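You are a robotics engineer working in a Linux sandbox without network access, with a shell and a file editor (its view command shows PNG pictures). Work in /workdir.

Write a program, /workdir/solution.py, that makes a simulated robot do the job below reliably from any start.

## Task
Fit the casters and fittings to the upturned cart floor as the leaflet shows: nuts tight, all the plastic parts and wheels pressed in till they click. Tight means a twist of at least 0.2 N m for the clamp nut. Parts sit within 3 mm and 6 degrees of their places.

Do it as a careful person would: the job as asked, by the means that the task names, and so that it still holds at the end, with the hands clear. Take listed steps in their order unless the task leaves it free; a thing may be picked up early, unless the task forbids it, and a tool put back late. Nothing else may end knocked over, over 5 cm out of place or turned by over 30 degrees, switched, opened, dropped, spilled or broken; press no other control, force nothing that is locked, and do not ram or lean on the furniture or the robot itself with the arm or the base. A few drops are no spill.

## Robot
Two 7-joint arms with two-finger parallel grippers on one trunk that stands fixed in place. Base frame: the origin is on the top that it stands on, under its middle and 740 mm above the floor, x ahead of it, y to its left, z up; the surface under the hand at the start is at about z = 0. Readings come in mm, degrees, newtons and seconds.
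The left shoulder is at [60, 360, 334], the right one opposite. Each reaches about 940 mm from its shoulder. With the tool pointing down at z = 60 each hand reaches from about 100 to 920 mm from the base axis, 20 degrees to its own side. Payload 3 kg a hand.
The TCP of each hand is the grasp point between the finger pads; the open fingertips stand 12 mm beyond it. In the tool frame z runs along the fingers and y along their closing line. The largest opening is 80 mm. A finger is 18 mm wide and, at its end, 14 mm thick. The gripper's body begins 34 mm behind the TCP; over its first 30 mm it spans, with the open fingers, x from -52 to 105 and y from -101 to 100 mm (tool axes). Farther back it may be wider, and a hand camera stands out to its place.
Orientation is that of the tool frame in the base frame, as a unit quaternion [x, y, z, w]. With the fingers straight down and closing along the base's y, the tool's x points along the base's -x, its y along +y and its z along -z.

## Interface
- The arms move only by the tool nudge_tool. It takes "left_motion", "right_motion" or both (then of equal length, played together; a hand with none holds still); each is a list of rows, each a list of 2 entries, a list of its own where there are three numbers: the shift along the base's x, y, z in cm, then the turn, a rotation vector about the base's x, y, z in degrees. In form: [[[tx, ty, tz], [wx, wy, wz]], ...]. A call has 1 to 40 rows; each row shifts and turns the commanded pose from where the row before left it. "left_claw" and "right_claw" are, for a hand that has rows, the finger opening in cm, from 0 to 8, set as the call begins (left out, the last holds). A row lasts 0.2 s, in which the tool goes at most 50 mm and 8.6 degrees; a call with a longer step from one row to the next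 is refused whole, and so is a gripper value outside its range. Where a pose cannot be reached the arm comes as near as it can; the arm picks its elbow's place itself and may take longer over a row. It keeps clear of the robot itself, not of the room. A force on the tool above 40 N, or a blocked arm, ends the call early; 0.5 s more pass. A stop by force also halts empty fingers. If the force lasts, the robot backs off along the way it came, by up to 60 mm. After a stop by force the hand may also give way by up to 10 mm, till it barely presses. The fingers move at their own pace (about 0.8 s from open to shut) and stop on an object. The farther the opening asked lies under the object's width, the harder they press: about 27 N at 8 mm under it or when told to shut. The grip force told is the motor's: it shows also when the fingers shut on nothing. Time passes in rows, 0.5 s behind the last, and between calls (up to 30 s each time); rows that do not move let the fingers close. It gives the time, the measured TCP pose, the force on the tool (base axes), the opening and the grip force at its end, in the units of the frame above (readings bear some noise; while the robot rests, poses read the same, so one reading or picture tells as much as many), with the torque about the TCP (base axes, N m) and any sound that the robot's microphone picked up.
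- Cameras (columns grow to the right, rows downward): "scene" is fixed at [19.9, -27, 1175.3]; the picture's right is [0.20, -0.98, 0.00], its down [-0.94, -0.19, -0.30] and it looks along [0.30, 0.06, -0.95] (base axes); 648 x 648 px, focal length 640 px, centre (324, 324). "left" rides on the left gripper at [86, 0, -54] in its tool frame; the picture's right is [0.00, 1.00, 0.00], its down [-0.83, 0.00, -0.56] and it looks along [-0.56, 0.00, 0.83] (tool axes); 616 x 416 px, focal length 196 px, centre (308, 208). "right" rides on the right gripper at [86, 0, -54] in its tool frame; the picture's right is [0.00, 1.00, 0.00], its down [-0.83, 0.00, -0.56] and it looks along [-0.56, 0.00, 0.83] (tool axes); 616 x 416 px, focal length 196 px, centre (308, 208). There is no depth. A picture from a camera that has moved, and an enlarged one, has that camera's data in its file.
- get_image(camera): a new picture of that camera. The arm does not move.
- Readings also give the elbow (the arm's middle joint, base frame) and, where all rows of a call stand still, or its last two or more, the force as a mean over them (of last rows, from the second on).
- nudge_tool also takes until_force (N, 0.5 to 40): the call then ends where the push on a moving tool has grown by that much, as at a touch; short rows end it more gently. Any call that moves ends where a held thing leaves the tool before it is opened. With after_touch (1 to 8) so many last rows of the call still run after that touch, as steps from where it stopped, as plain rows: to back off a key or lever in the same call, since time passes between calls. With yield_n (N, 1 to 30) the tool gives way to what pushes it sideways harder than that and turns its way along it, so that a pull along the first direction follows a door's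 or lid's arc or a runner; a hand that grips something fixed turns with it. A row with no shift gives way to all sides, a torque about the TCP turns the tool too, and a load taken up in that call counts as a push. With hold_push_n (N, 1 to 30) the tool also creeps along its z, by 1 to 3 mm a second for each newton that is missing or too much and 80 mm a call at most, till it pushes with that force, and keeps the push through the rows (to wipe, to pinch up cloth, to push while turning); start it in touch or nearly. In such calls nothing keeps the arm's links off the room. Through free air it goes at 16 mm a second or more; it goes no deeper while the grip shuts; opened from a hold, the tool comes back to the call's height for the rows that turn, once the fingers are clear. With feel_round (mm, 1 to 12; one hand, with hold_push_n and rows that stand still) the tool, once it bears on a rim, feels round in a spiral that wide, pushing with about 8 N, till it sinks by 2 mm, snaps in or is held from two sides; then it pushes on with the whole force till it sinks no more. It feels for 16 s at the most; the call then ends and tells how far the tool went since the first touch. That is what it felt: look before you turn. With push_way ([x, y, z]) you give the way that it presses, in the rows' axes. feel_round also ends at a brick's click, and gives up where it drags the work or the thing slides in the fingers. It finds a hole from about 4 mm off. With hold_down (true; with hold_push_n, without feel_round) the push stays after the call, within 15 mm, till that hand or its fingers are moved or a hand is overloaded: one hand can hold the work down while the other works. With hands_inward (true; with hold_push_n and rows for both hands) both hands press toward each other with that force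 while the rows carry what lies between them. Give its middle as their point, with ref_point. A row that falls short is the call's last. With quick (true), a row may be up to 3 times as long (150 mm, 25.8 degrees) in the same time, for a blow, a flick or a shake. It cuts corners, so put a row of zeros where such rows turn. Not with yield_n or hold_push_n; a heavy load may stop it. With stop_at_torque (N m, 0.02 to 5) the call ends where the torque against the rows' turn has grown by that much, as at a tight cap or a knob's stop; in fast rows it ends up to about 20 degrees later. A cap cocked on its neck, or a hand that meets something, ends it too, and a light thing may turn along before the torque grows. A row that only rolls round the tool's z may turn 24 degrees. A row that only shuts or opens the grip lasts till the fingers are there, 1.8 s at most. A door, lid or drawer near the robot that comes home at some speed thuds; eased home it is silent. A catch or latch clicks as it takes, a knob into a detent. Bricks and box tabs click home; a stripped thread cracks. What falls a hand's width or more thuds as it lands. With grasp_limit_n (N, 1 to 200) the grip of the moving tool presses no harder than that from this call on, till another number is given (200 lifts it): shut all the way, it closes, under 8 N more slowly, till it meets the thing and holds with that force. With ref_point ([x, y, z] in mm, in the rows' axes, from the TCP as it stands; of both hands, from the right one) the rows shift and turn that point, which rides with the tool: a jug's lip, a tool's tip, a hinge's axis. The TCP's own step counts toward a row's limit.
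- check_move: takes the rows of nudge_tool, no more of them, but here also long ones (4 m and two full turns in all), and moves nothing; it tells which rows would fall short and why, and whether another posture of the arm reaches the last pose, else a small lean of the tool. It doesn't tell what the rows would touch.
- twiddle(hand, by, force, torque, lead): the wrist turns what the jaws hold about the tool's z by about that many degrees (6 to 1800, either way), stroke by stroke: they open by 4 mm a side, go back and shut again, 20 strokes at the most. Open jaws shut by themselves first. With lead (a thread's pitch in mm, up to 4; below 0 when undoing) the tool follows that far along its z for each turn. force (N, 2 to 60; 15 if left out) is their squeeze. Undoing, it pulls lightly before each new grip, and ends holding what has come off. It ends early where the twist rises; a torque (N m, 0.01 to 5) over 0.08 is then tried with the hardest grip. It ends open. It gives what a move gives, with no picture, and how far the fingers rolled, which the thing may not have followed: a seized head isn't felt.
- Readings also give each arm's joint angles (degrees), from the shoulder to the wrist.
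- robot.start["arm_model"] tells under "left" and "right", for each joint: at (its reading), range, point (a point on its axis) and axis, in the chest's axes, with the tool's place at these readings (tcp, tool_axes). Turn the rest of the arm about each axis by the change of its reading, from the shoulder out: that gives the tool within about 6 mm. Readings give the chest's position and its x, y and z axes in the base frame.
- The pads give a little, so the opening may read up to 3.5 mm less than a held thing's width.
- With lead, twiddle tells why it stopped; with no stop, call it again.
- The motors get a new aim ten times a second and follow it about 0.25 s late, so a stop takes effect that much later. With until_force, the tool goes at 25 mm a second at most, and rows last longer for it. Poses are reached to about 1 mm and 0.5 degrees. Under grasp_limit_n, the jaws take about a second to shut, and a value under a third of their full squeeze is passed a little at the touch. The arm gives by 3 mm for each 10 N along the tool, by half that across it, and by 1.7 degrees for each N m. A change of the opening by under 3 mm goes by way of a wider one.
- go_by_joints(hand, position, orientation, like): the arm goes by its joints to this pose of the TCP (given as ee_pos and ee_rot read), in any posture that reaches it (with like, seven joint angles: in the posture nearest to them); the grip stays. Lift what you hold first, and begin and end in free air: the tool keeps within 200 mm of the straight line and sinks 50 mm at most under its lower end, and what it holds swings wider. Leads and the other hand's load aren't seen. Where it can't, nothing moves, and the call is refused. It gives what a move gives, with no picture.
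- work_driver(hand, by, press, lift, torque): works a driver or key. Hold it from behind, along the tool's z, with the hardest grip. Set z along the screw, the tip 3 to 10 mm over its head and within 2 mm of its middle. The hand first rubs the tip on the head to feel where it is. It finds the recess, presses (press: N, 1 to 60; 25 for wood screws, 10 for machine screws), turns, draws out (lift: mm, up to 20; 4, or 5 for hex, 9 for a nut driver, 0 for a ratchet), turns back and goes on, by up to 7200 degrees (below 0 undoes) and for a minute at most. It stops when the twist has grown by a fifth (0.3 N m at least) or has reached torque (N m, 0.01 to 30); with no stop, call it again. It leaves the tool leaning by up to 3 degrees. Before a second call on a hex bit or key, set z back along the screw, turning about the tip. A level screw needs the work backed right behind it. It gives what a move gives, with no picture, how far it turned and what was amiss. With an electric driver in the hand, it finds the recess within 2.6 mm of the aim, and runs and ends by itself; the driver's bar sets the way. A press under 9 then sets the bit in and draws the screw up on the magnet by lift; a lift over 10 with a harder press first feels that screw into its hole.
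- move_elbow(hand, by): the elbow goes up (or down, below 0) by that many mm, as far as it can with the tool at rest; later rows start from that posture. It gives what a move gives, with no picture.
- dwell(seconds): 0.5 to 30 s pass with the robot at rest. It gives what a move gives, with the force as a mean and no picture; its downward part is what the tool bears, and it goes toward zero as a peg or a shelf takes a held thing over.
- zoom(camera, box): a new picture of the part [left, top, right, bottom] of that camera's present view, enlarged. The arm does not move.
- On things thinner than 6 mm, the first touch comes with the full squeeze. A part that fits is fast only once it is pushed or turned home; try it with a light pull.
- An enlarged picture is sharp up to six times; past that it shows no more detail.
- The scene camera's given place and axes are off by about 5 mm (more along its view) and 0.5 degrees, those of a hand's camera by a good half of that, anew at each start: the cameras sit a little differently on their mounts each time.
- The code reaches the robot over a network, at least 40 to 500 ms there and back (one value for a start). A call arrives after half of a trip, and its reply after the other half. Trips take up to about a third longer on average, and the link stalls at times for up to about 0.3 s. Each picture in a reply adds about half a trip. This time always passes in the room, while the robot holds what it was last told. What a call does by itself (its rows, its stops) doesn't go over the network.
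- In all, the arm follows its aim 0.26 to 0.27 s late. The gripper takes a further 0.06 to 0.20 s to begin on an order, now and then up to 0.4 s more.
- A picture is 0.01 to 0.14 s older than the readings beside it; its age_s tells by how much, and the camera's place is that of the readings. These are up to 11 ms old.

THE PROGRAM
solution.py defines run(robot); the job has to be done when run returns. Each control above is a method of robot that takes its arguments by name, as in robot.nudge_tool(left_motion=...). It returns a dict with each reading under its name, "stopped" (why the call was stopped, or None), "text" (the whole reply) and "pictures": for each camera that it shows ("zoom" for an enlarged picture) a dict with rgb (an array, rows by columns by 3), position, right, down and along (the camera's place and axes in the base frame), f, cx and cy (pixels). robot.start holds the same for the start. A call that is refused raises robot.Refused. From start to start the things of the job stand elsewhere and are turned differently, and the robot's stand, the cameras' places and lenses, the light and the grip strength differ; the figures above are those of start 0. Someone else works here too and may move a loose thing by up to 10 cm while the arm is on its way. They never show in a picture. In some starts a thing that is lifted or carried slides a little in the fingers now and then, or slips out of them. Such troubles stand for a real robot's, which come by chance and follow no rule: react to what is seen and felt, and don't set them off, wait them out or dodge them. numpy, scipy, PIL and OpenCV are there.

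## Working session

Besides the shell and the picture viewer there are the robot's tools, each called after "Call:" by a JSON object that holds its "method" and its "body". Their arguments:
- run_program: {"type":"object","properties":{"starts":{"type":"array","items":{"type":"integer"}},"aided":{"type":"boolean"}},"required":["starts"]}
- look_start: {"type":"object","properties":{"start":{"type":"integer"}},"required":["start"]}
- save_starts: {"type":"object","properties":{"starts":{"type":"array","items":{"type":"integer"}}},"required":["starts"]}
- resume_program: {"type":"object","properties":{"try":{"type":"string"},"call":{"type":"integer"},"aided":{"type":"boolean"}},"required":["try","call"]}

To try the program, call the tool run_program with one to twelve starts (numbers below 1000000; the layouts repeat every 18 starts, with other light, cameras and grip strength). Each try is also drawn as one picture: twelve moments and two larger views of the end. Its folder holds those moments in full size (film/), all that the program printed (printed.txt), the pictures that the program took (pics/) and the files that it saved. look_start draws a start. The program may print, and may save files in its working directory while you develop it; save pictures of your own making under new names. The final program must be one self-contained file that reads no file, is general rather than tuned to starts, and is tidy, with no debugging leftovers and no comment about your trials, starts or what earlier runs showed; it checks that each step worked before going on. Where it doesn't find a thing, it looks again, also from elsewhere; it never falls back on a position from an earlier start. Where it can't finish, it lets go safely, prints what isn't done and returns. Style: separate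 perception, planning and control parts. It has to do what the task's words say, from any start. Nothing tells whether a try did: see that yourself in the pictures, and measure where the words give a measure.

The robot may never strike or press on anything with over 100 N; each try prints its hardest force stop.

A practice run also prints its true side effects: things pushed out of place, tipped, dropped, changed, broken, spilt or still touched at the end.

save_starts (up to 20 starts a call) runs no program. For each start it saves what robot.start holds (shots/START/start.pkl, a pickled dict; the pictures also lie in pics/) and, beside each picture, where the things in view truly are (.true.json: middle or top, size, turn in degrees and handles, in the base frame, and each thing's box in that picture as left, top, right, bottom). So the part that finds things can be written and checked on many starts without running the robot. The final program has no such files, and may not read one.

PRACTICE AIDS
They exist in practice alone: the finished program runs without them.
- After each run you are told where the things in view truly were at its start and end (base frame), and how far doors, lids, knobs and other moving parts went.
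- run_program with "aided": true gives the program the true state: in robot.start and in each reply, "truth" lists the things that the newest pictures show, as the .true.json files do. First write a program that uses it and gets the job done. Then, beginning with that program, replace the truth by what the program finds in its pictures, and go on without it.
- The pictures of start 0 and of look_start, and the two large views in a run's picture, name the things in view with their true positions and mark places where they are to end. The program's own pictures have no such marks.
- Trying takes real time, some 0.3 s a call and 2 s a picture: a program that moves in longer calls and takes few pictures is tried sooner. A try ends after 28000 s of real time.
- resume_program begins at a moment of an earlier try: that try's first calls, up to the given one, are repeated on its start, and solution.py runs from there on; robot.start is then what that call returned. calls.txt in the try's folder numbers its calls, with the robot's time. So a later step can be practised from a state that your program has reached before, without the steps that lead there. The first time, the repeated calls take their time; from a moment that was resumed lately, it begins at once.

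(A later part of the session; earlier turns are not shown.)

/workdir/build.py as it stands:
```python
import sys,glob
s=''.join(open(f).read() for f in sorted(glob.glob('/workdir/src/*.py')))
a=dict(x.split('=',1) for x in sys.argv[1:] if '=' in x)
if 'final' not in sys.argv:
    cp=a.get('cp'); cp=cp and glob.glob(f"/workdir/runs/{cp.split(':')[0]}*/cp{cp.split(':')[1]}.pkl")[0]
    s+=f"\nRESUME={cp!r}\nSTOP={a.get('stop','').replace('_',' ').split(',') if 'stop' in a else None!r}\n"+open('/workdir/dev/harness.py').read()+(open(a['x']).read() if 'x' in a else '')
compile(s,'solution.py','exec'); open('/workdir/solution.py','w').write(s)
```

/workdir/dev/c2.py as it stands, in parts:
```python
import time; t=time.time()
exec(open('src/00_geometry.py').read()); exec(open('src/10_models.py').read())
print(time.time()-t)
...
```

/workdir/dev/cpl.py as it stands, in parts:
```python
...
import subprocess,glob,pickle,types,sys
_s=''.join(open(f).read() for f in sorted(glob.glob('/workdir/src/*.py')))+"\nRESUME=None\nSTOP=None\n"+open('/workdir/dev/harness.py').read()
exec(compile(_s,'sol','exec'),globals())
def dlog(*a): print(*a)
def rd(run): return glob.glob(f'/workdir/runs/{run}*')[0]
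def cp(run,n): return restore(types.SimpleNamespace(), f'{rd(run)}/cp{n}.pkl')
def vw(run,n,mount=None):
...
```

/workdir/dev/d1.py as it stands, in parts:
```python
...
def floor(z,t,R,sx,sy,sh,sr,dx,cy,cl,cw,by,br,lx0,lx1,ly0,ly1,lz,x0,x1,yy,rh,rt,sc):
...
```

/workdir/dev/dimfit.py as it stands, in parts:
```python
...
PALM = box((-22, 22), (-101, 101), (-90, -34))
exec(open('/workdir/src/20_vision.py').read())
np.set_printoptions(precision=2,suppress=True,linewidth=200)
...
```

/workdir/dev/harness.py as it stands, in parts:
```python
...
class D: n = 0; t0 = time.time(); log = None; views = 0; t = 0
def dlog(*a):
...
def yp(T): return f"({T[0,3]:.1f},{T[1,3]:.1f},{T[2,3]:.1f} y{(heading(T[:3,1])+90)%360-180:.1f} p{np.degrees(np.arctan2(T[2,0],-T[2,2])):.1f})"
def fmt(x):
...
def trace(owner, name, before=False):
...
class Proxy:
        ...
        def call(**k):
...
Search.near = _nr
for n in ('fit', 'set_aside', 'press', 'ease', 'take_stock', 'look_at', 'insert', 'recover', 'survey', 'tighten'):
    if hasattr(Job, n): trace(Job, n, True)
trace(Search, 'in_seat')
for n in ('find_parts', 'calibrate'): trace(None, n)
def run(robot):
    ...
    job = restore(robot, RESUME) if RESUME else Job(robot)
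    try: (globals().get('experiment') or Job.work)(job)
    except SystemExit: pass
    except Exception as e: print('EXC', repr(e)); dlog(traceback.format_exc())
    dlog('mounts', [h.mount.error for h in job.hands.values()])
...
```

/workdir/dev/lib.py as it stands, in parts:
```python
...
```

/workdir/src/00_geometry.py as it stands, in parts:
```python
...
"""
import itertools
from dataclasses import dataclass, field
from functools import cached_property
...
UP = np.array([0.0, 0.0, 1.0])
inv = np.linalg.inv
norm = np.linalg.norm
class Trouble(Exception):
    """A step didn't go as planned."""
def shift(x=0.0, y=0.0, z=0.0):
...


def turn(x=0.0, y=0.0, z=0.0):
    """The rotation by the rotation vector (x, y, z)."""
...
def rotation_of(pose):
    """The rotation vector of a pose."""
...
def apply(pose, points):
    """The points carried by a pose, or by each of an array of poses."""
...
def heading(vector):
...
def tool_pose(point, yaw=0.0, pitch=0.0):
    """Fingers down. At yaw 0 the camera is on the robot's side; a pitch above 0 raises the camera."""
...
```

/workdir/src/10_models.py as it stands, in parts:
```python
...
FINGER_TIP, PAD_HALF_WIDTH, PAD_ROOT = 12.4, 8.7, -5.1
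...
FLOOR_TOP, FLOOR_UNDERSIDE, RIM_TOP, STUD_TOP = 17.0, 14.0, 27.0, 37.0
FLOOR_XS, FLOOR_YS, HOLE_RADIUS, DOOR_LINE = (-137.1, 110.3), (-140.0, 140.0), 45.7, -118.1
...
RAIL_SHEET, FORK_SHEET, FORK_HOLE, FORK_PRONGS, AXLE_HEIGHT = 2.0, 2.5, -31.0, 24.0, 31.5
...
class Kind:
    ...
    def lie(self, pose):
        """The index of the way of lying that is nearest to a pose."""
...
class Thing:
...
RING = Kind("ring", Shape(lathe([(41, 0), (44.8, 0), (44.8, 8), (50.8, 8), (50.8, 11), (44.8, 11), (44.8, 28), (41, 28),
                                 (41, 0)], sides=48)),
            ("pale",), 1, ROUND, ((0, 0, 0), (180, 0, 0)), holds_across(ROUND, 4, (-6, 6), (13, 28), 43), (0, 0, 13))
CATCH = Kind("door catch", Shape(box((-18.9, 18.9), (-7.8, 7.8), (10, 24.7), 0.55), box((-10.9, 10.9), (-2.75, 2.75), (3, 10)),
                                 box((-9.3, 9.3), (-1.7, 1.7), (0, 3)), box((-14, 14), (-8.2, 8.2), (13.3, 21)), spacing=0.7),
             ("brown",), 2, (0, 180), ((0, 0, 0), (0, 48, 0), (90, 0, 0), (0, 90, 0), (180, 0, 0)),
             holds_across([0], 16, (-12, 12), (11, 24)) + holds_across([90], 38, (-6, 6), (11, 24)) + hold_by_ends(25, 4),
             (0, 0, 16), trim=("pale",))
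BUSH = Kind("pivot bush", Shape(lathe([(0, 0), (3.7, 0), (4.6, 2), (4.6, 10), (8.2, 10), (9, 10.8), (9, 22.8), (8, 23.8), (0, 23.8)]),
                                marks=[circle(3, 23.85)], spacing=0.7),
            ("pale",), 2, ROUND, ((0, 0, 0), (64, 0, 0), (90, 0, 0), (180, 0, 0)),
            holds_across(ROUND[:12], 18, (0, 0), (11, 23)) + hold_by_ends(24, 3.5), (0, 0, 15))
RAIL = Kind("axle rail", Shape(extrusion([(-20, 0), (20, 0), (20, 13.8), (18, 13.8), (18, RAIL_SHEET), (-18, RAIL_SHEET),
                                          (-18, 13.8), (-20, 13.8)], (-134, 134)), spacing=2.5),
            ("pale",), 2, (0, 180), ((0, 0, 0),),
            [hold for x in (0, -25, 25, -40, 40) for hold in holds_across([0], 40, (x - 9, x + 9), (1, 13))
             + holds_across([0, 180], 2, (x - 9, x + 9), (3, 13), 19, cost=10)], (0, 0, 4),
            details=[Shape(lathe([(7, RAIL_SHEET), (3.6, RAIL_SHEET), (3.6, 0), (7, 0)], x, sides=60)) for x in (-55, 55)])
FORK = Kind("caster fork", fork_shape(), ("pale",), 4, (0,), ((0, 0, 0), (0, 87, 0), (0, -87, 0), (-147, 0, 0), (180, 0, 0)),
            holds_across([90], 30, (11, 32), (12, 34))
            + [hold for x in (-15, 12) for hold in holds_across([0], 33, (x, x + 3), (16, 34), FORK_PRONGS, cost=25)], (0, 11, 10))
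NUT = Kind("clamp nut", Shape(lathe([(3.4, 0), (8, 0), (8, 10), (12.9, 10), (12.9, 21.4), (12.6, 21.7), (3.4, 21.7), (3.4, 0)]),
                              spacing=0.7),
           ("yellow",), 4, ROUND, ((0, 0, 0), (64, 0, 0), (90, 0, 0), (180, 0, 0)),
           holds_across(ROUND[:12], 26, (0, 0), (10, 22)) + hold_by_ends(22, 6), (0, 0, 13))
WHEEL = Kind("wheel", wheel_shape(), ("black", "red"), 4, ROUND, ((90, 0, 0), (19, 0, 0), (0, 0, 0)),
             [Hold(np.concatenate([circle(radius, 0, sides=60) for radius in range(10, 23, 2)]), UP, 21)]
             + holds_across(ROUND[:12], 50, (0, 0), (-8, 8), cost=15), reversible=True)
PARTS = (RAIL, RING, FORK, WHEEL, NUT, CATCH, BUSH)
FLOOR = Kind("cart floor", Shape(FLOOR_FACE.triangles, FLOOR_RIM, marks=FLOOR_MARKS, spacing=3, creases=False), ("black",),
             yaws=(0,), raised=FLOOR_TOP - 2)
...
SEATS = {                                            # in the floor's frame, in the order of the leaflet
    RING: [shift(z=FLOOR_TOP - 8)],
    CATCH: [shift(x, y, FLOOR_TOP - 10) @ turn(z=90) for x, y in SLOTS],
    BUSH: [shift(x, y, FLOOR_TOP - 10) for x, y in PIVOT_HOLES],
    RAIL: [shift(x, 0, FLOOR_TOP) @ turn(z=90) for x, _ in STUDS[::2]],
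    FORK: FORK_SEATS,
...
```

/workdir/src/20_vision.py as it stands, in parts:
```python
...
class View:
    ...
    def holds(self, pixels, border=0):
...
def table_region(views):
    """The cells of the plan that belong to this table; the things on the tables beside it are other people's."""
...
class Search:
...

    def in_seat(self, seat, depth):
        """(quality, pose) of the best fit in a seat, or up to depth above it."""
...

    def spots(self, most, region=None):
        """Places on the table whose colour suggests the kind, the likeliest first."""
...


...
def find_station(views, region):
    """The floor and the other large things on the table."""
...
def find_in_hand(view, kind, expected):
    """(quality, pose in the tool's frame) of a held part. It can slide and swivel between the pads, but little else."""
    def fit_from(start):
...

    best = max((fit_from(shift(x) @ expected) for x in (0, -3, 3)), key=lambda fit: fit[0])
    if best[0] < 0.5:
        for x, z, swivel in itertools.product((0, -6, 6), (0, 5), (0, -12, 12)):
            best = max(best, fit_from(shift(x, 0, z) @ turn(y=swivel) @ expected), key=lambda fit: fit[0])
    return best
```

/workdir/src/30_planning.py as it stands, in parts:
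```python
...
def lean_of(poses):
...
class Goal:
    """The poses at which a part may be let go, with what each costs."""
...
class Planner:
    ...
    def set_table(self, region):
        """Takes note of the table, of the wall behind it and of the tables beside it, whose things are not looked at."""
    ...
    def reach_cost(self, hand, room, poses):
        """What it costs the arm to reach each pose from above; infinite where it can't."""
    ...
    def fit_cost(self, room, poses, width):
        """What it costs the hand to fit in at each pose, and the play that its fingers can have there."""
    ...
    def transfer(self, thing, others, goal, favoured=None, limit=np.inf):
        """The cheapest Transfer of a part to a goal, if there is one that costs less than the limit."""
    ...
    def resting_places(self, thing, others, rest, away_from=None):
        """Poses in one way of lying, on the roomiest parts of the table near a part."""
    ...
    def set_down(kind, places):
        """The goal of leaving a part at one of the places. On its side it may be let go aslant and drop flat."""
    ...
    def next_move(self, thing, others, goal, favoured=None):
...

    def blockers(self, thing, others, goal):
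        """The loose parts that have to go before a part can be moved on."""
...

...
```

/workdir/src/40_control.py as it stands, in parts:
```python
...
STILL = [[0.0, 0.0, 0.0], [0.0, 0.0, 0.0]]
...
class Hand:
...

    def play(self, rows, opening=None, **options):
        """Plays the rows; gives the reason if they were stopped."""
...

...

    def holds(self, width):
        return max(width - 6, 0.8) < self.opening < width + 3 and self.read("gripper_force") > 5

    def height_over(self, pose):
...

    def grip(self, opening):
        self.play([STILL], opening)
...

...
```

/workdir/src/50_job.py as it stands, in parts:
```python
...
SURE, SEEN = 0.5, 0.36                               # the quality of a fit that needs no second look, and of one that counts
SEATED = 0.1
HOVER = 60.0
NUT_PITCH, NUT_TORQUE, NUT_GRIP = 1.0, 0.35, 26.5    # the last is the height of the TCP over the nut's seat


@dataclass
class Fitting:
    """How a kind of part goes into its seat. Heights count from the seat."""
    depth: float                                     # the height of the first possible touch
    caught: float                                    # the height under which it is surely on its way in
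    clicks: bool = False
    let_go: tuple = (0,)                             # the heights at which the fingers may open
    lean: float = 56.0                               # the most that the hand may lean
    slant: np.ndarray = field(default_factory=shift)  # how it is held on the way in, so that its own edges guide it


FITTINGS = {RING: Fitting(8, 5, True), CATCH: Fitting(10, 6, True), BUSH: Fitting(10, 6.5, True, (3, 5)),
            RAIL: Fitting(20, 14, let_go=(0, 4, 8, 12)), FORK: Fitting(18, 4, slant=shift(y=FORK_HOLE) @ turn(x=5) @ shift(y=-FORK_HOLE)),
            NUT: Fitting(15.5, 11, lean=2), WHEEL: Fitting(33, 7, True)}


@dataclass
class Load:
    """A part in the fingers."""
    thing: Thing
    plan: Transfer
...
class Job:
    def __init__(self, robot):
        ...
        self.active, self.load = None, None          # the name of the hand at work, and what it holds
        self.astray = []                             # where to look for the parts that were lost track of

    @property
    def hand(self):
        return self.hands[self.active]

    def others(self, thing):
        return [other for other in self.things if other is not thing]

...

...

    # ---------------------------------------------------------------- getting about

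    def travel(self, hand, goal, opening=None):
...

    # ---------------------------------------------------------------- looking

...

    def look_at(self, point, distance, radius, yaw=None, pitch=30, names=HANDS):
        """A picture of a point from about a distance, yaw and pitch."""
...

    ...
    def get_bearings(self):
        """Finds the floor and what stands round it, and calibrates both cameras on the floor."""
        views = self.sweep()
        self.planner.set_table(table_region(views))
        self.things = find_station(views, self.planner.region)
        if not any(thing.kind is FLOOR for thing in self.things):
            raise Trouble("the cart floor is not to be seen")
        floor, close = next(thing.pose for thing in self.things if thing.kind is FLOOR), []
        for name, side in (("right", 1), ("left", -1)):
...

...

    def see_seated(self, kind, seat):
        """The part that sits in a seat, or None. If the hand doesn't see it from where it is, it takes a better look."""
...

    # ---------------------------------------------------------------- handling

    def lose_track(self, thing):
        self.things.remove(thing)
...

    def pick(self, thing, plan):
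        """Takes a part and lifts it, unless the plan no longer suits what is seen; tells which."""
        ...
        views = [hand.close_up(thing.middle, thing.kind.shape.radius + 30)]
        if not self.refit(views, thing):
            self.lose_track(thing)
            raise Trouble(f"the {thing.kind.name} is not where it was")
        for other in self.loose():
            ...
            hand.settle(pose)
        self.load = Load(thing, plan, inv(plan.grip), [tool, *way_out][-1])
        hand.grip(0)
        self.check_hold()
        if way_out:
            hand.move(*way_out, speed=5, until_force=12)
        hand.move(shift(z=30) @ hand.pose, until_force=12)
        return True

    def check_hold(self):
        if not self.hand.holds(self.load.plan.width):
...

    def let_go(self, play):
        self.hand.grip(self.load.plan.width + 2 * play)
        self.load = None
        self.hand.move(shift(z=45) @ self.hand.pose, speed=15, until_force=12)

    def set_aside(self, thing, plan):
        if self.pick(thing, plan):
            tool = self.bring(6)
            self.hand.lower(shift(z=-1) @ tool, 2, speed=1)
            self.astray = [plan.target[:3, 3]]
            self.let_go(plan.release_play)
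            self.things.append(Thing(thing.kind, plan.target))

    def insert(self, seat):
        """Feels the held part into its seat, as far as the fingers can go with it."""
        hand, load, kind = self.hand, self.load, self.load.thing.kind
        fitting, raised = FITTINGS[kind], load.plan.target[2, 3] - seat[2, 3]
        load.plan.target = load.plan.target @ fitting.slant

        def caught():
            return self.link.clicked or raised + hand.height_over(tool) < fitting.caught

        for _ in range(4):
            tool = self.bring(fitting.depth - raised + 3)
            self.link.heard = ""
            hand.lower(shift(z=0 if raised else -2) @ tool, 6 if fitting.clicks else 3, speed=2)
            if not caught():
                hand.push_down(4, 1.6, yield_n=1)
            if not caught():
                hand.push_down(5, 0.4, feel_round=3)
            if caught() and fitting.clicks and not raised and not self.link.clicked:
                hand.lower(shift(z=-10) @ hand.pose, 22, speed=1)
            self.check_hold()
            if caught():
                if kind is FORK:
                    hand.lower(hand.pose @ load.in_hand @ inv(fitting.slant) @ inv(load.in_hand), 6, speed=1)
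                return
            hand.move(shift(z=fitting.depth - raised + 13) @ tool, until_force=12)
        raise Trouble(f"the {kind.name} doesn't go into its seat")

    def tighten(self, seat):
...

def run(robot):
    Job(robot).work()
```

View /workdir/view/a.png

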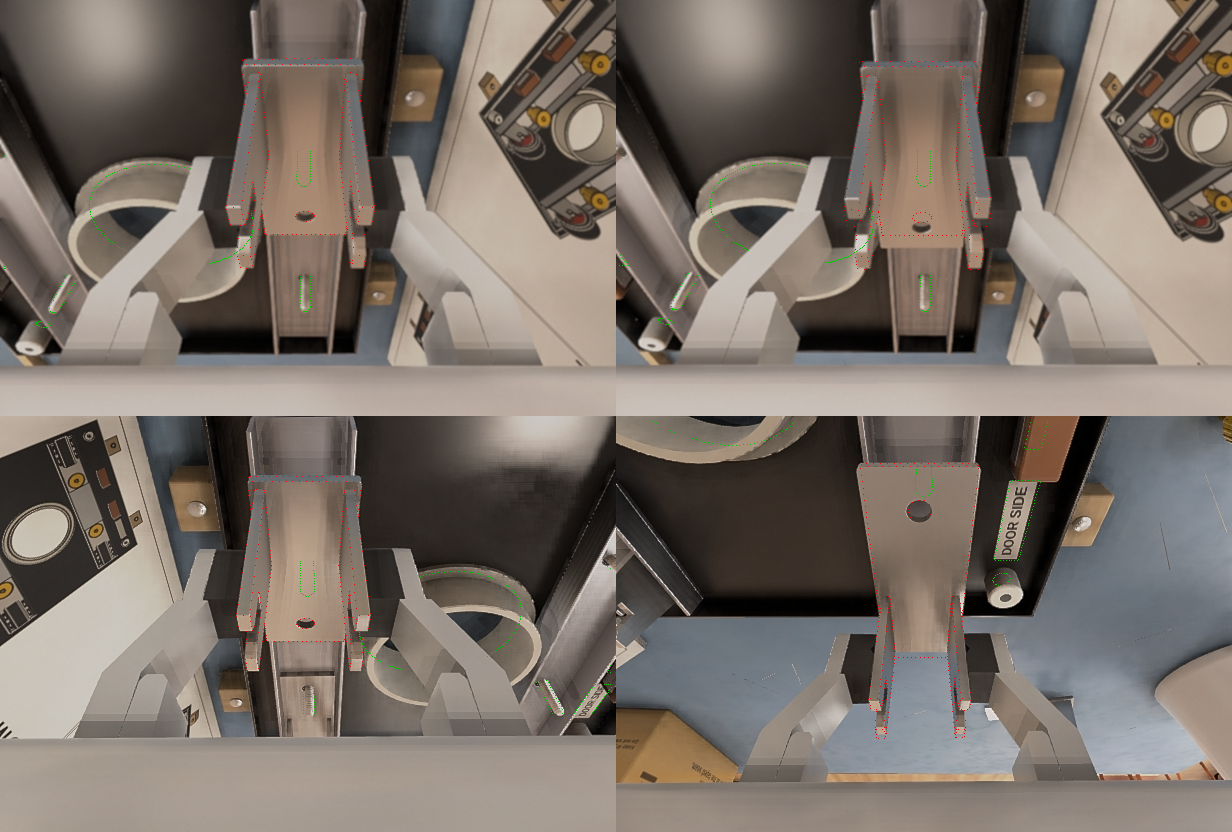

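```bash
cd /workdir; python - <<'E'
p='src/50_job.py'; s=open(p).read()
def cut(s,a,b,new):
    i=s.index(a); j=s.index(b,i) if b else len(s); return s[:i]+new+s[j:]
s=cut(s,"SEATED = 0.1","@dataclass\nclass Load",'''HOVER = 60.0
NUT_PITCH, NUT_GRIP = 1.0, 26.5                      # the latter is the height of the TCP over the nut's seat
NUT_TWIST, LEAST_TWIST = 0.3, 0.24                   # N m: what is aimed at, and what will do
MOVES_A_SEAT = 16


@dataclass
class Fitting:
    """How a kind of part goes into its seat. Heights count from the seat."""
    depth: float                                     # the height of the first possible touch
    caught: float                                    # the height under which it is surely on its way in
    clicks: bool = False
    let_go: tuple = (0,)                             # the heights at which the fingers may open
    opening: float = 0.0                             # of the fingers as they press on it
    slant: np.ndarray = field(default_factory=shift)  # how it is held on the way in, so that its own edges guide it


FITTINGS = {RING: Fitting(8, 5, True, opening=78), CATCH: Fitting(10, 6, True), BUSH: Fitting(10, 6.5, True, (3, 5)),
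            RAIL: Fitting(20, 14, let_go=(0, 4, 8, 12), opening=16),
            FORK: Fitting(18, 10, opening=16, slant=shift(y=FORK_HOLE) @ turn(x=5) @ shift(y=-FORK_HOLE)),
            NUT: Fitting(15.5, 11, let_go=(7,)), WHEEL: Fitting(33, 7, True)}


''')
s=s.replace("""        self.astray = []                             # where to look for the parts that were lost track of
""","""        self.astray = None                           # where the part that was handled last is to be looked for
""")
s=s.replace('''    # ---------------------------------------------------------------- getting about
''','''    def fitted(self, kind):
        return sum(thing.kind is kind and thing.fitted for thing in self.things)

    # ---------------------------------------------------------------- getting about
''')
s=cut(s,"    # ---------------------------------------------------------------- looking","    def look_at",'''    def reach_for(self, point, yaws, opening, height):
        """Takes an empty hand, pointing down, to a height over a point; gives the tool's pose at the point."""
        poses = np.array([tool_pose(point, yaw) for yaw in yaws])
        turns = norm(rotation_of(poses @ inv(self.hand.pose)), axis=1)
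        name, pose = self.planner.stance(self.things, poses, 0.03 * turns, opening, 2, self.active)
        hand = self.use(name)
        self.travel(hand, shift(z=height + 25) @ pose, opening)
        hand.move(shift(z=height) @ pose, speed=5, until_force=4)
        hand.settle(shift(z=height) @ pose)
        return pose

    # ---------------------------------------------------------------- looking

    def sweep(self, offset=(0, 0, 0)):
        """Pictures of the whole table."""
        hands, views = list(self.hands.values()), []
        stops = [[tool_pose(np.add((x, y, z), offset), 0, 30) for y in ys] for x, *ys, z in SWEEP]
        if self.floor is None:
            move_both(hands, [shift(min(0, 470 - hand.pose[0, 3]), 0, max(0, 290 - hand.pose[2, 3])) @ hand.pose for hand in hands])
        else:
            self.travel(self.use("right"), stops[0][1], opening=80)
            self.travel(hands[0], stops[0][0], opening=80)
        self.active = None
        for poses in stops:
            move_both(hands, poses)
            views += [hand.picture() for hand in hands]
        return views

''')
s=s.replace('''        views = self.sweep()
        self.planner.set_table(table_region(views))
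        self.things = find_station(views, self.planner.region)
        if not any(thing.kind is FLOOR for thing in self.things):
            raise Trouble("the cart floor is not to be seen")
''','''        views = []
        for offset in ((0, 0, 0), (-40, 60, 40), (-40, -60, 40)):
            views += self.sweep(offset)
            self.planner.set_table(table_region(views))
            self.things = find_station(views, self.planner.region)
            if not self.missing(FLOOR):
                break
        else:
            raise Trouble("the cart floor is not to be seen")
''')
s=cut(s,"    def see_seated","    def pick",'''    # ---------------------------------------------------------------- handling

''')
s=s.replace('''        if not self.refit(views, thing):
            self.lose_track(thing)
''','''        self.astray = thing.middle
        if not self.refit(views, thing):
''')
s=s.replace('''        self.lose_track(thing)
        above =''','''        above =''')
s=s.replace('''        self.load = Load(thing, plan, inv(plan.grip), [tool, *way_out][-1])
        hand.grip(0)
        self.check_hold()
''','''        hand.grip(0)
        if not hand.holds(plan.width):
            hand.grip(plan.width + 2 * play)
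            self.planner.shunned.append((hand.name, tool))
            raise Trouble(f"the fingers didn't get hold of the {thing.kind.name}")
        self.things.remove(thing)
        self.load = Load(thing, plan, inv(plan.grip), [tool, *way_out][-1])
''')
s=cut(s,"    def let_go",None,'''    def let_go(self, play):
        self.astray, self.load = apply(self.hand.pose @ self.load.in_hand, self.load.thing.kind.shape.middle), None
        self.hand.grip(self.hand.opening + 2 * play)
        self.hand.move(shift(z=45) @ self.hand.pose, speed=15, until_force=12)

    def set_aside(self, thing, plan):
        if self.pick(thing, plan):
            tool = self.bring(6)
            self.hand.lower(shift(z=-1) @ tool, 2, speed=1)
            self.let_go(plan.release_play)
            self.things.append(Thing(thing.kind, plan.target))

    def insert(self, seat):
        """Feels the held part into its seat, as far as the fingers can go with it; tells whether it is home."""
        hand, load, kind = self.hand, self.load, self.load.thing.kind
        fitting, raised = FITTINGS[kind], load.plan.target[2, 3] - seat[2, 3]
        load.plan.target = load.plan.target @ fitting.slant

        def height():
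            return raised + hand.height_over(tool)

        def caught():
            return self.link.clicked or height() < fitting.caught

        for _ in range(4):
            tool = self.bring(fitting.depth - raised + 3)
            hand.lower(shift(z=0 if raised else -2) @ tool, 6 if fitting.clicks else 3, speed=2)
            if not caught() and height() > fitting.depth - 3:
                hand.push_down(4, 1.6, yield_n=1)
            if not caught() and kind is FORK and height() < fitting.depth - 2:
                hand.rub(seat[:3, 0], 2.5)
            elif not caught():
                hand.push_down(5, 0.4, feel_round=3)
            if caught() and kind is FORK:
                tool = shift(z=-height()) @ hand.pose @ load.in_hand @ inv(fitting.slant) @ inv(load.in_hand)
                hand.lower(shift(z=-1) @ tool, 5, speed=1)
            if caught() and fitting.clicks and not raised and not self.link.clicked:
                hand.lower(shift(z=-10) @ hand.pose, 22, speed=1)
            self.check_hold()
            if caught():
                return abs(height()) < 2.5 and self.link.clicked == fitting.clicks
            hand.move(shift(z=fitting.depth - raised + 13) @ tool, speed=15, until_force=12)
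        raise Trouble(f"the {kind.name} doesn't go into its seat")

    def press(self, kind, seat):
        """Feels with the fingertips for a part in its seat, and presses it home."""
        fitting, corners = FITTINGS[kind], apply(seat, kind.shape.corners)
        top = corners[:, 2].max()
        yaws = heading(self.floor[:, 0]) + np.arange(90, 450, 180 if kind in (RAIL, FORK) else 15)
        pose = self.reach_for(np.r_[corners[corners[:, 2] > top - 1, :2].mean(axis=0), top + FINGER_TIP], yaws,
                              fitting.opening, fitting.depth + 3)
        height, home = self.hand.lower(shift(z=-5) @ pose, 3, speed=2), fitting.caught if kind is NUT else 2
        for force in (12, 22, 30) if fitting.clicks else (10,):
            if -3 < height < fitting.caught + 1 and (height > home or fitting.clicks and not self.link.clicked):
                height = self.hand.lower(shift(z=-12) @ pose, force, speed=1)
        self.hand.move(shift(z=45) @ pose, speed=15)
        if not -3 < height < home:
            raise Trouble(f"the {kind.name} is not home in its seat")

    def tighten(self, seat):
        """Screws down the nut that sits on a stud, and measures the twist that it takes."""
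        point, twist = seat[:3, 3] + NUT_GRIP * UP, 0.0
        self.reach_for(point, range(0, 360, 15), 39, 0)
        hand = self.hand
        for number in range(8):
            if self.link.call("twiddle", hand=hand.name, by=720, force=25, lead=NUT_PITCH, torque=NUT_TWIST)["stopped"] or number > 2:
                hand.settle(tool_pose(point, hand.yaw))
                twist = max(twist, hand.twist(NUT_TWIST))
                hand.grip(39)
            if twist >= NUT_TWIST or twist >= LEAST_TWIST and number > 4:
                break
            hand.settle(tool_pose(point, hand.yaw))
        hand.move(shift(z=45) @ hand.pose, speed=15, until_force=12)
        if twist < LEAST_TWIST:
            raise Trouble("the clamp nut doesn't get tight")

    def secure(self, kind, seat, home):
        """Finishes the fitting of a part that was let go in its seat."""
        if not home:
            self.press(kind, seat)
        if kind is NUT:
            self.tighten(seat)
        self.things.append(Thing(kind, seat, fitted=True))

    def fit(self, thing, plan, seat):
        self.link.heard = ""
        if self.pick(thing, plan):
            home = self.insert(seat)
            self.let_go(plan.release_play)
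            self.secure(thing.kind, seat, home or thing.kind is NUT)

    # ---------------------------------------------------------------- putting things right

    def unload(self):
        """Leaves what the hand may still hold in a free place on the table. What doesn't come away stays where it is."""
        hand, load = self.hand, self.load
        if hand.holds() and not hand.play(hand.rows_to([shift(z=25) @ hand.pose], 5), until_force=12):
            places = self.planner.put_down(hand.name, load.thing, self.things, inv(load.in_hand), load.plan.width)
            for tool in places + [load.source]:
                with contextlib.suppress(Trouble):
                    self.travel(hand, shift(z=30) @ tool)
                    break
            if hand.holds():
                hand.lower(shift(z=-hand.pose[2, 3]) @ hand.pose, 2, speed=2)
        self.let_go(4)

    def free_hands(self):
        if self.load:
            self.unload()
        for hand in self.hands.values():
            if hand.pose[2, 3] < 110:
                hand.play(hand.rows_to([shift(z=110 - hand.pose[2, 3]) @ hand.pose], 15), until_force=15)

    def recover(self, kind, seat):
        """Frees the hands, and finds out anew how things lie where the trouble was."""
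        self.free_hands()
        place, self.astray = self.astray, None
        if place is not None:
            if self.missing(kind) and norm((place - apply(seat, kind.shape.middle))[:2]) < 30:
                with contextlib.suppress(Trouble):
                    self.link.heard = ""
                    return self.secure(kind, seat, False)
                self.free_hands()
            self.things = [thing for thing in self.things if thing not in self.loose() or norm(thing.middle - place) > 170]
            self.take_stock([], [np.r_[place[:2], 0]])
        if any(self.missing(each) for each in PARTS):
            self.survey(self.sweep())

    # ---------------------------------------------------------------- the steps

    def in_the_way(self):
        """The loose parts that lie on the floor or in its hole."""
        def over_floor(point):
            x, y, z = apply(inv(self.floor), point)
            return np.hypot(x, y) < HOLE_RADIUS or z > FLOOR_TOP + 3 and FLOOR_XS[0] < x < FLOOR_XS[1] and abs(y) < FLOOR_YS[1]
        return [thing for thing in self.loose() if over_floor(thing.middle)]

    def advance(self, kind, seat):
        """Makes the next move toward a part of the kind in the seat."""
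        planner, heights = self.planner, FITTINGS[kind].let_go
        goal = Goal(np.array([shift(z=height) @ seat @ like for like in kind.likes for height in heights]),
                    np.tile(0.8 * np.subtract(heights, heights[0]), len(kind.likes)), 56, True)
        first = self.in_the_way()
        for thing in first:
            plan = thing.kind is not kind and planner.move_aside(thing, self.others(thing), favoured=self.active)
            if plan:
                return self.set_aside(thing, plan)
        direct = {thing: planner.transfer(thing, self.others(thing), goal, self.active) for thing in self.loose([kind])}
        for thing in sorted(direct, key=lambda thing: (thing not in first, direct[thing].cost if direct[thing] else np.inf)):
            plan, final = planner.next_move(thing, self.others(thing), goal, self.active)
            if plan:
                return self.fit(thing, plan, seat) if final else self.set_aside(thing, plan)
        for thing in direct:
            for other in planner.blockers(thing, self.others(thing), goal):
                plan = planner.move_aside(other, self.others(other), thing.middle, self.active)
                if plan:
                    return self.set_aside(other, plan)
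            self.astray = thing.middle
        raise Trouble(f"no {kind.name} can be taken")

    def fill(self, kind, seat):
        """Works on a seat until a part is fitted in it."""
        before, troubled = self.fitted(kind), False
        for _ in range(MOVES_A_SEAT):
            try:
                (self.recover if troubled else self.advance)(kind, seat)
                troubled = False
            except Trouble as trouble:
                print(f"Trying again: {trouble}.")
                troubled = True
            if self.fitted(kind) > before:
                return
        raise Trouble(f"a {kind.name} can't be fitted")

    def work(self):
        if self.floor is None:
            self.survey(self.get_bearings())
        for kind, seats in SEATS.items():
            for seat in seats[self.fitted(kind):]:
                self.fill(kind, self.floor @ seat)

    def finish(self):
        """Takes the hands clear of the work, and tells what is left to do."""
        with contextlib.suppress(Trouble):
            self.free_hands()
            if self.active:
                self.travel(self.hand, PARKED[self.active], opening=80)
        left = [f"{kind.count - self.fitted(kind)} x {kind.name}" for kind in SEATS if self.fitted(kind) < kind.count]
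        print(f"Not fitted: {', '.join(left)}." if left else "All parts are fitted.")


def run(robot):
    job = Job(robot)
    try:
        job.work()
    except Trouble as trouble:
        print(f"Giving up: {trouble}.")
    finally:
        job.finish()
''')
open(p,'w').write(s)

p='src/00_geometry.py'; s=open(p).read()
s=s.replace("import itertools\n","import contextlib\nimport itertools\n"); open(p,'w').write(s)

p='src/40_control.py'; s=open(p).read()
s=s.replace('''    def holds(self, width):
        return max(width - 6, 0.8) < self.opening < width + 3 and self.read("gripper_force") > 5
''','''    def holds(self, width=None):
        """Whether the fingers are shut on something, of about that width if one is given."""
        return self.opening > 0.8 and self.read("gripper_force") > 5 and (width is None or -6 < self.opening - width < 3)
''')
s=s.replace('''    def play(self, rows''','''    @property
    def yaw(self):
        return heading(self.pose[:3, 1]) - 90

    def play(self, rows''')
s=s.replace('''    def grip(self, opening):''','''    def rub(self, direction, force):
        """Slides 2 mm to and fro while pushing down."""
        rows = [[(0.05 * way * direction).tolist(), STILL[1]] for way in [1] * 4 + [-1] * 8 + [1] * 4]
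        self.play(rows, hold_push_n=force, push_way=[0, 0, -1])

    def twist(self, torque):
        """Shuts the fingers and turns them clockwise, a little at a time; gives the highest twist (N m) that they met."""
        self.grip(0)
        highest = 0.0
        for _ in range(6):
            self.play([[STILL[0], [0.0, 0.0, -1.0]]] * 3 + [STILL] * 2)
            highest = max(highest, self.read("moment")[2])
            if highest >= torque:
                break
        return highest

    def grip(self, opening):''')
open(p,'w').write(s)

p='src/20_vision.py'; s=open(p).read()
s=cut(s,"    def in_seat","    def spots","")
s=s.replace('''    if best[0] < 0.5:
        for x, z, swivel in itertools.product((0, -6, 6), (0, 5), (0, -12, 12)):
            best = max(best, fit_from(shift(x, 0, z) @ turn(y=swivel) @ expected), key=lambda fit: fit[0])''','''    if best[0] < 0.55:
        for x, z, swivel in itertools.product((0, -6, 6), (0, 5), (0, -5, 5, -12, 12, -20, 20)):
            best = max(best, fit_from(shift(x, 0, z + 6) @ turn(y=swivel) @ shift(z=-6) @ expected), key=lambda fit: fit[0])''')
open(p,'w').write(s)

p='src/30_planning.py'; s=open(p).read()
s=s.replace('''    def blockers(self''','''    def put_down(self, hand, thing, others, grip, width):
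        """Tool poses at which a hand can leave the part that it holds on the table, the best first."""
        room, places = self.room(others), [*self.resting_places(thing, others, thing.kind.lie(thing.pose))]
        tools = self.set_down(thing.kind, places).poses.reshape(-1, 4, 4) @ grip
        tools = tools[(lean_of(tools) < 75) & (np.abs(tools[:, 2, 1]) < 0.3)]
        costs = self.fit_cost(room, tools, width)[0] + self.reach_cost(hand, room, tools)
        return [tools[index] for index in np.argsort(costs)[:3] if np.isfinite(costs[index])]

    def blockers(self''')
open(p,'w').write(s)

p='dev/harness.py'; s=open(p).read()
s=s.replace("trace(Search, 'in_seat')\n","")
s=s.replace("'survey', 'tighten')","'survey', 'tighten', 'unload')")
s=s.replace("""    try: (globals().get('experiment') or Job.work)(job)
    except SystemExit: pass
""","""    try: (globals().get('experiment') or Job.work)(job); job.finish()
    except SystemExit: pass
""")
s=s.replace("def run(robot):","""_print = print
def print(*a):
    _print(*a)
    if D.log: dlog('PRINT', *a)
if QUICK:
    def _tight(s, seat):
        s.reach_for(seat[:3, 3] + NUT_GRIP * UP, range(0, 360, 15), 39, 0)
        s.link.call("twiddle", hand=s.hand.name, by=120, force=25, lead=1.0, torque=0.3)
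        s.hand.move(shift(z=45) @ s.hand.pose, speed=15, until_force=12)
    Job.tighten = _tight
def run(robot):""")
open(p,'w').write(s)
s=open('build.py').read().replace('''s+=f"\\nRESUME=''','''s+=f"\\nQUICK={'quick' in sys.argv}\\nRESUME='''); open('build.py','w').write(s)
s=open('dev/cpl.py').read().replace('"\\nRESUME=None','"\\nQUICK=False\\nRESUME=None'); open('dev/cpl.py','w').write(s)
E
python build.py quick; cd dev; export OMP_NUM_THREADS=1 OPENBLAS_NUM_THREADS=1; cat > t9.py <<'E'
from cpl import *
v=vw('021',284); kn,e,h=pickle.load(open(rd('021')+f'/h284.pkl','rb')); t=time.time(); find_in_hand(v,FORK,e); print(time.time()-t)
job=cp('021',331); th=job.loose([FORK])[0]; pl=job.planner.move_aside(th,job.others(th)); print(fmt(pl)); t=time.time()
print([yp(x) for x in job.planner.put_down(pl.hand,th,job.others(th),pl.grip,pl.width)],time.time()-t, job.in_the_way())
E
python t9.py; cat c6.py; (time python c6.py 2 12 14) 2>&1 | tail -20
```

```text
= in_hand caster fork q0.51 [-0.36 -0.05 -1.38  0.02 -4.2   0.1 ]
1.0932421684265137
<left c28 w30 p6.0,6.0 o0 to(303.5,428.0,27.2 y0.0 p50.0)>
['(365.5,392.0,27.2 y0.0 p50.0)', '(365.5,462.0,27.2 y0.0 p50.0)', '(303.5,358.0,27.2 y0.0 p50.0)'] 0.11120843887329102 []
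exec(open('dev/lib.py').read())
cv2.setNumThreads(1)
NM={'axle rail':RAIL,'caster fork':FORK,'canister ring':RING,'door catch':CATCH,'pivot bush':BUSH,'clamp nut':NUT,'small wheel':WHEEL}
import json
def truth(s,L):
    T={}
    for c in ('scene','left','right'):
        for t in json.load(open(f'shots/{s}/pics/000_{c}.true.json'))['things']: T[(t['name'],tuple(t['centre']))]=t
    for t in L[-1]: T[(t['name'],tuple(t['centre']))]=t
    return list(T.values())
if __name__=='__main__':
  for s in map(int,sys.argv[1:]):
    L=load(f'00[89]_start{s}'); M={h:Mount() for h in HANDS}; V=[View(p,M[p['cam']],80) for p in L[:-1]]; TR=truth(s,L)
    t=time.time(); region=table_region(V); known=find_station(V,region); out=[]
    fl=[k for k in known if k.kind is FLOOR][0]; F=calibrate(V,fl.pose)
    for k in known:
        if k.kind in(FLOOR,BATTENS): k.pose=F
    for kind in PARTS:
        f=find_parts(V,known,kind,kind.count,region); known+=[th for _,th in f[:kind.count]]
        o=[]
        for i,(q,th) in enumerate(f):
            d=min([norm(th.middle[:2]-x['centre'][:2]) for x in TR if NM.get(x['name']) is kind],default=999)
            o.append(('/' if i==kind.count else '')+f"{q*100:.0f}"+('' if i>=kind.count and d>8 else (f"L{kind.lie(th.pose)}" if kind.lie(th.pose) else '')+('' if d<4 or (d>30 and kind is WHEEL and q>.5) else f"?{d:.0f}@{th.middle[0]:.0f},{th.middle[1]:.0f}")))
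        out.append(kind.name.split()[-1]+' '+' '.join(o))
    print(s,len(known)-19,' | '.join(out),f'{time.time()-t:.0f}s',flush=True)
    pickle.dump([(k.kind.name,k.pose) for k in known],open(f'dev/stock{s}.pkl','wb'))
    save([overlay(V[i],[(t.kind.shape,t.pose) for t in known if t.kind in PARTS],1.3) for i in (0,1,4,5)],2,f's{s}')
Traceback (most recent call last):
  File "/workdir/dev/c6.py", line 1, in <module>
    exec(open('dev/lib.py').read())
         ~~~~^^^^^^^^^^^^^^
FileNotFoundError: [Errno 2] No such file or directory: 'dev/lib.py'

real	0m0.042s
user	0m0.034s
sys	0m0.008s
```

```bash
cd /workdir; export OMP_NUM_THREADS=1 OPENBLAS_NUM_THREADS=1; (python dev/c6.py 0 1 2 3 4 5 6 7 8 > /tmp/a1 2>&1 & python dev/c6.py 9 10 11 12 13 14 15 16 17 > /tmp/a2 2>&1; wait); cat /tmp/a1 /tmp/a2 | cut -c1-220
```

```text
0 9 rail 79 77 | ring 80 /12 | fork 69 67 64 64 | wheel 74 70 70 63 /12 | nut 78 74 73 72 | catch 59 48 | bush 69 64 /23 61s
1 9 rail 74 74 | ring 72 /10 | fork 71 65 51 50 | wheel 61 61 50 50 /10 | nut 55?5@479,-430 54?5@284,-98 49?5@205,-197 48 | catch 42?5@572,-343 40?7@658,-179 | bush 48 43?7@499,-359 /12 61s
2 9 rail 74 70 | ring 79 /13 | fork 63 59 59 59 | wheel 71 70 67 63 /11 | nut 73 72 60 58 | catch 63 59 | bush 83 77 /20 57s
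3 9 rail 71 65 | ring 78 /11 | fork 61 61 59 57 | wheel 69 65 64 61 /13 | nut 65 63 62 59 | catch 58 40 | bush 74 58L2 /12 56s
4 9 rail 76 76 | ring 76 /14 | fork 65 63 61 56 | wheel 69 64 61 59 /10 | nut 74 57 54 51 | catch 55 53 | bush 83 72 /13 57s
5 9 rail 78 73 | ring 79 /11 | fork 64 62 61 60 | wheel 73 67 67 61 /8 | nut 74 66 66 66 | catch 63 61 /8 | bush 82 78 /15 54s
6 9 rail 71 66 | ring 80 /8 | fork 60 57 55 54 | wheel 69 68 65 27?384@727,-266 /7 | nut 76 76 68 59 | catch 64 64 /9 | bush 83 80 /28 52s
7 9 rail 77 74 | ring 80 /9 | fork 65 64 62 62 | wheel 68 67 66 61 /9 | nut 71 69 62 59 | catch 61 55 | bush 86 60 /8 60s
8 9 rail 78 71 | ring 77 /12 | fork 59 59 57 55 | wheel 67 67 63 62 /13 | nut 71 68 66 56 | catch 52L2 52 | bush 78 69 /29 51s
9 9 rail 77 73 | ring 79 /8 | fork 75 62 61 57 | wheel 74 68 67 63 /7 | nut 79 73 65 64 | catch 63 47 /32 | bush 78 66L3 /14 65s
10 9 rail 73 70 | ring 79 /10 | fork 63 60 56 54 | wheel 64 64 63 61 /18 | nut 70 65 63 54 | catch 54 49 | bush 72 64L3 /11 59s
11 9 rail 75 72 | ring 77 /13 | fork 66 63 61 60 | wheel 67 66 63 63 /8 | nut 68 65 53 50 | catch 55 50 /14 | bush 66 62 /15 53s
12 9 rail 73?14@463,132 72 | ring 78 /11 | fork 68 63 62 57 | wheel 74 71 71 67 /8 | nut 70 70 64 64 | catch 65 62 /20 | bush 78 70 /15 60s
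13 9 rail 73 73 | ring 78 /9 | fork 68 59 58 57 | wheel 69 68 67 64 /11 | nut 69 65 63 55 | catch 60 59 /29 | bush 78 66L3 /15 55s
14 9 rail 76 73 | ring 79 /10 | fork 71 63 62 59 | wheel 70 68 67 60 /18 | nut 70 65 61 42 | catch 54L2 53 /31 | bush 82 79 /9 58s
15 9 rail 73 64 | ring 75 /9 | fork 65 62 62 62 | wheel 73 68 66 66 /21 | nut 85 75 71 60 | catch 57 49L2 /19 | bush 84 71 /19 53s
16 9 rail 75 70 | ring 78 /10 | fork 63 62 62 62 | wheel 65 65 64 63 /6 | nut 68 67 67 59 | catch 56 54 | bush 84 82 /12 63s
17 9 rail 77 73 | ring 78 /13 | fork 62 59 58 57 | wheel 75 70 65 60 /20 | nut 77 68 66 66 | catch 59 55L2 /10 | bush 86 72L2 /16 56s
```

```bash
cd /workdir; python build.py quick; grep -c . solution.py; free -m | head -2
```

```text
1716
               total        used        free      shared  buff/cache   available
Mem:            3984         260        3817          13          61        3724
```

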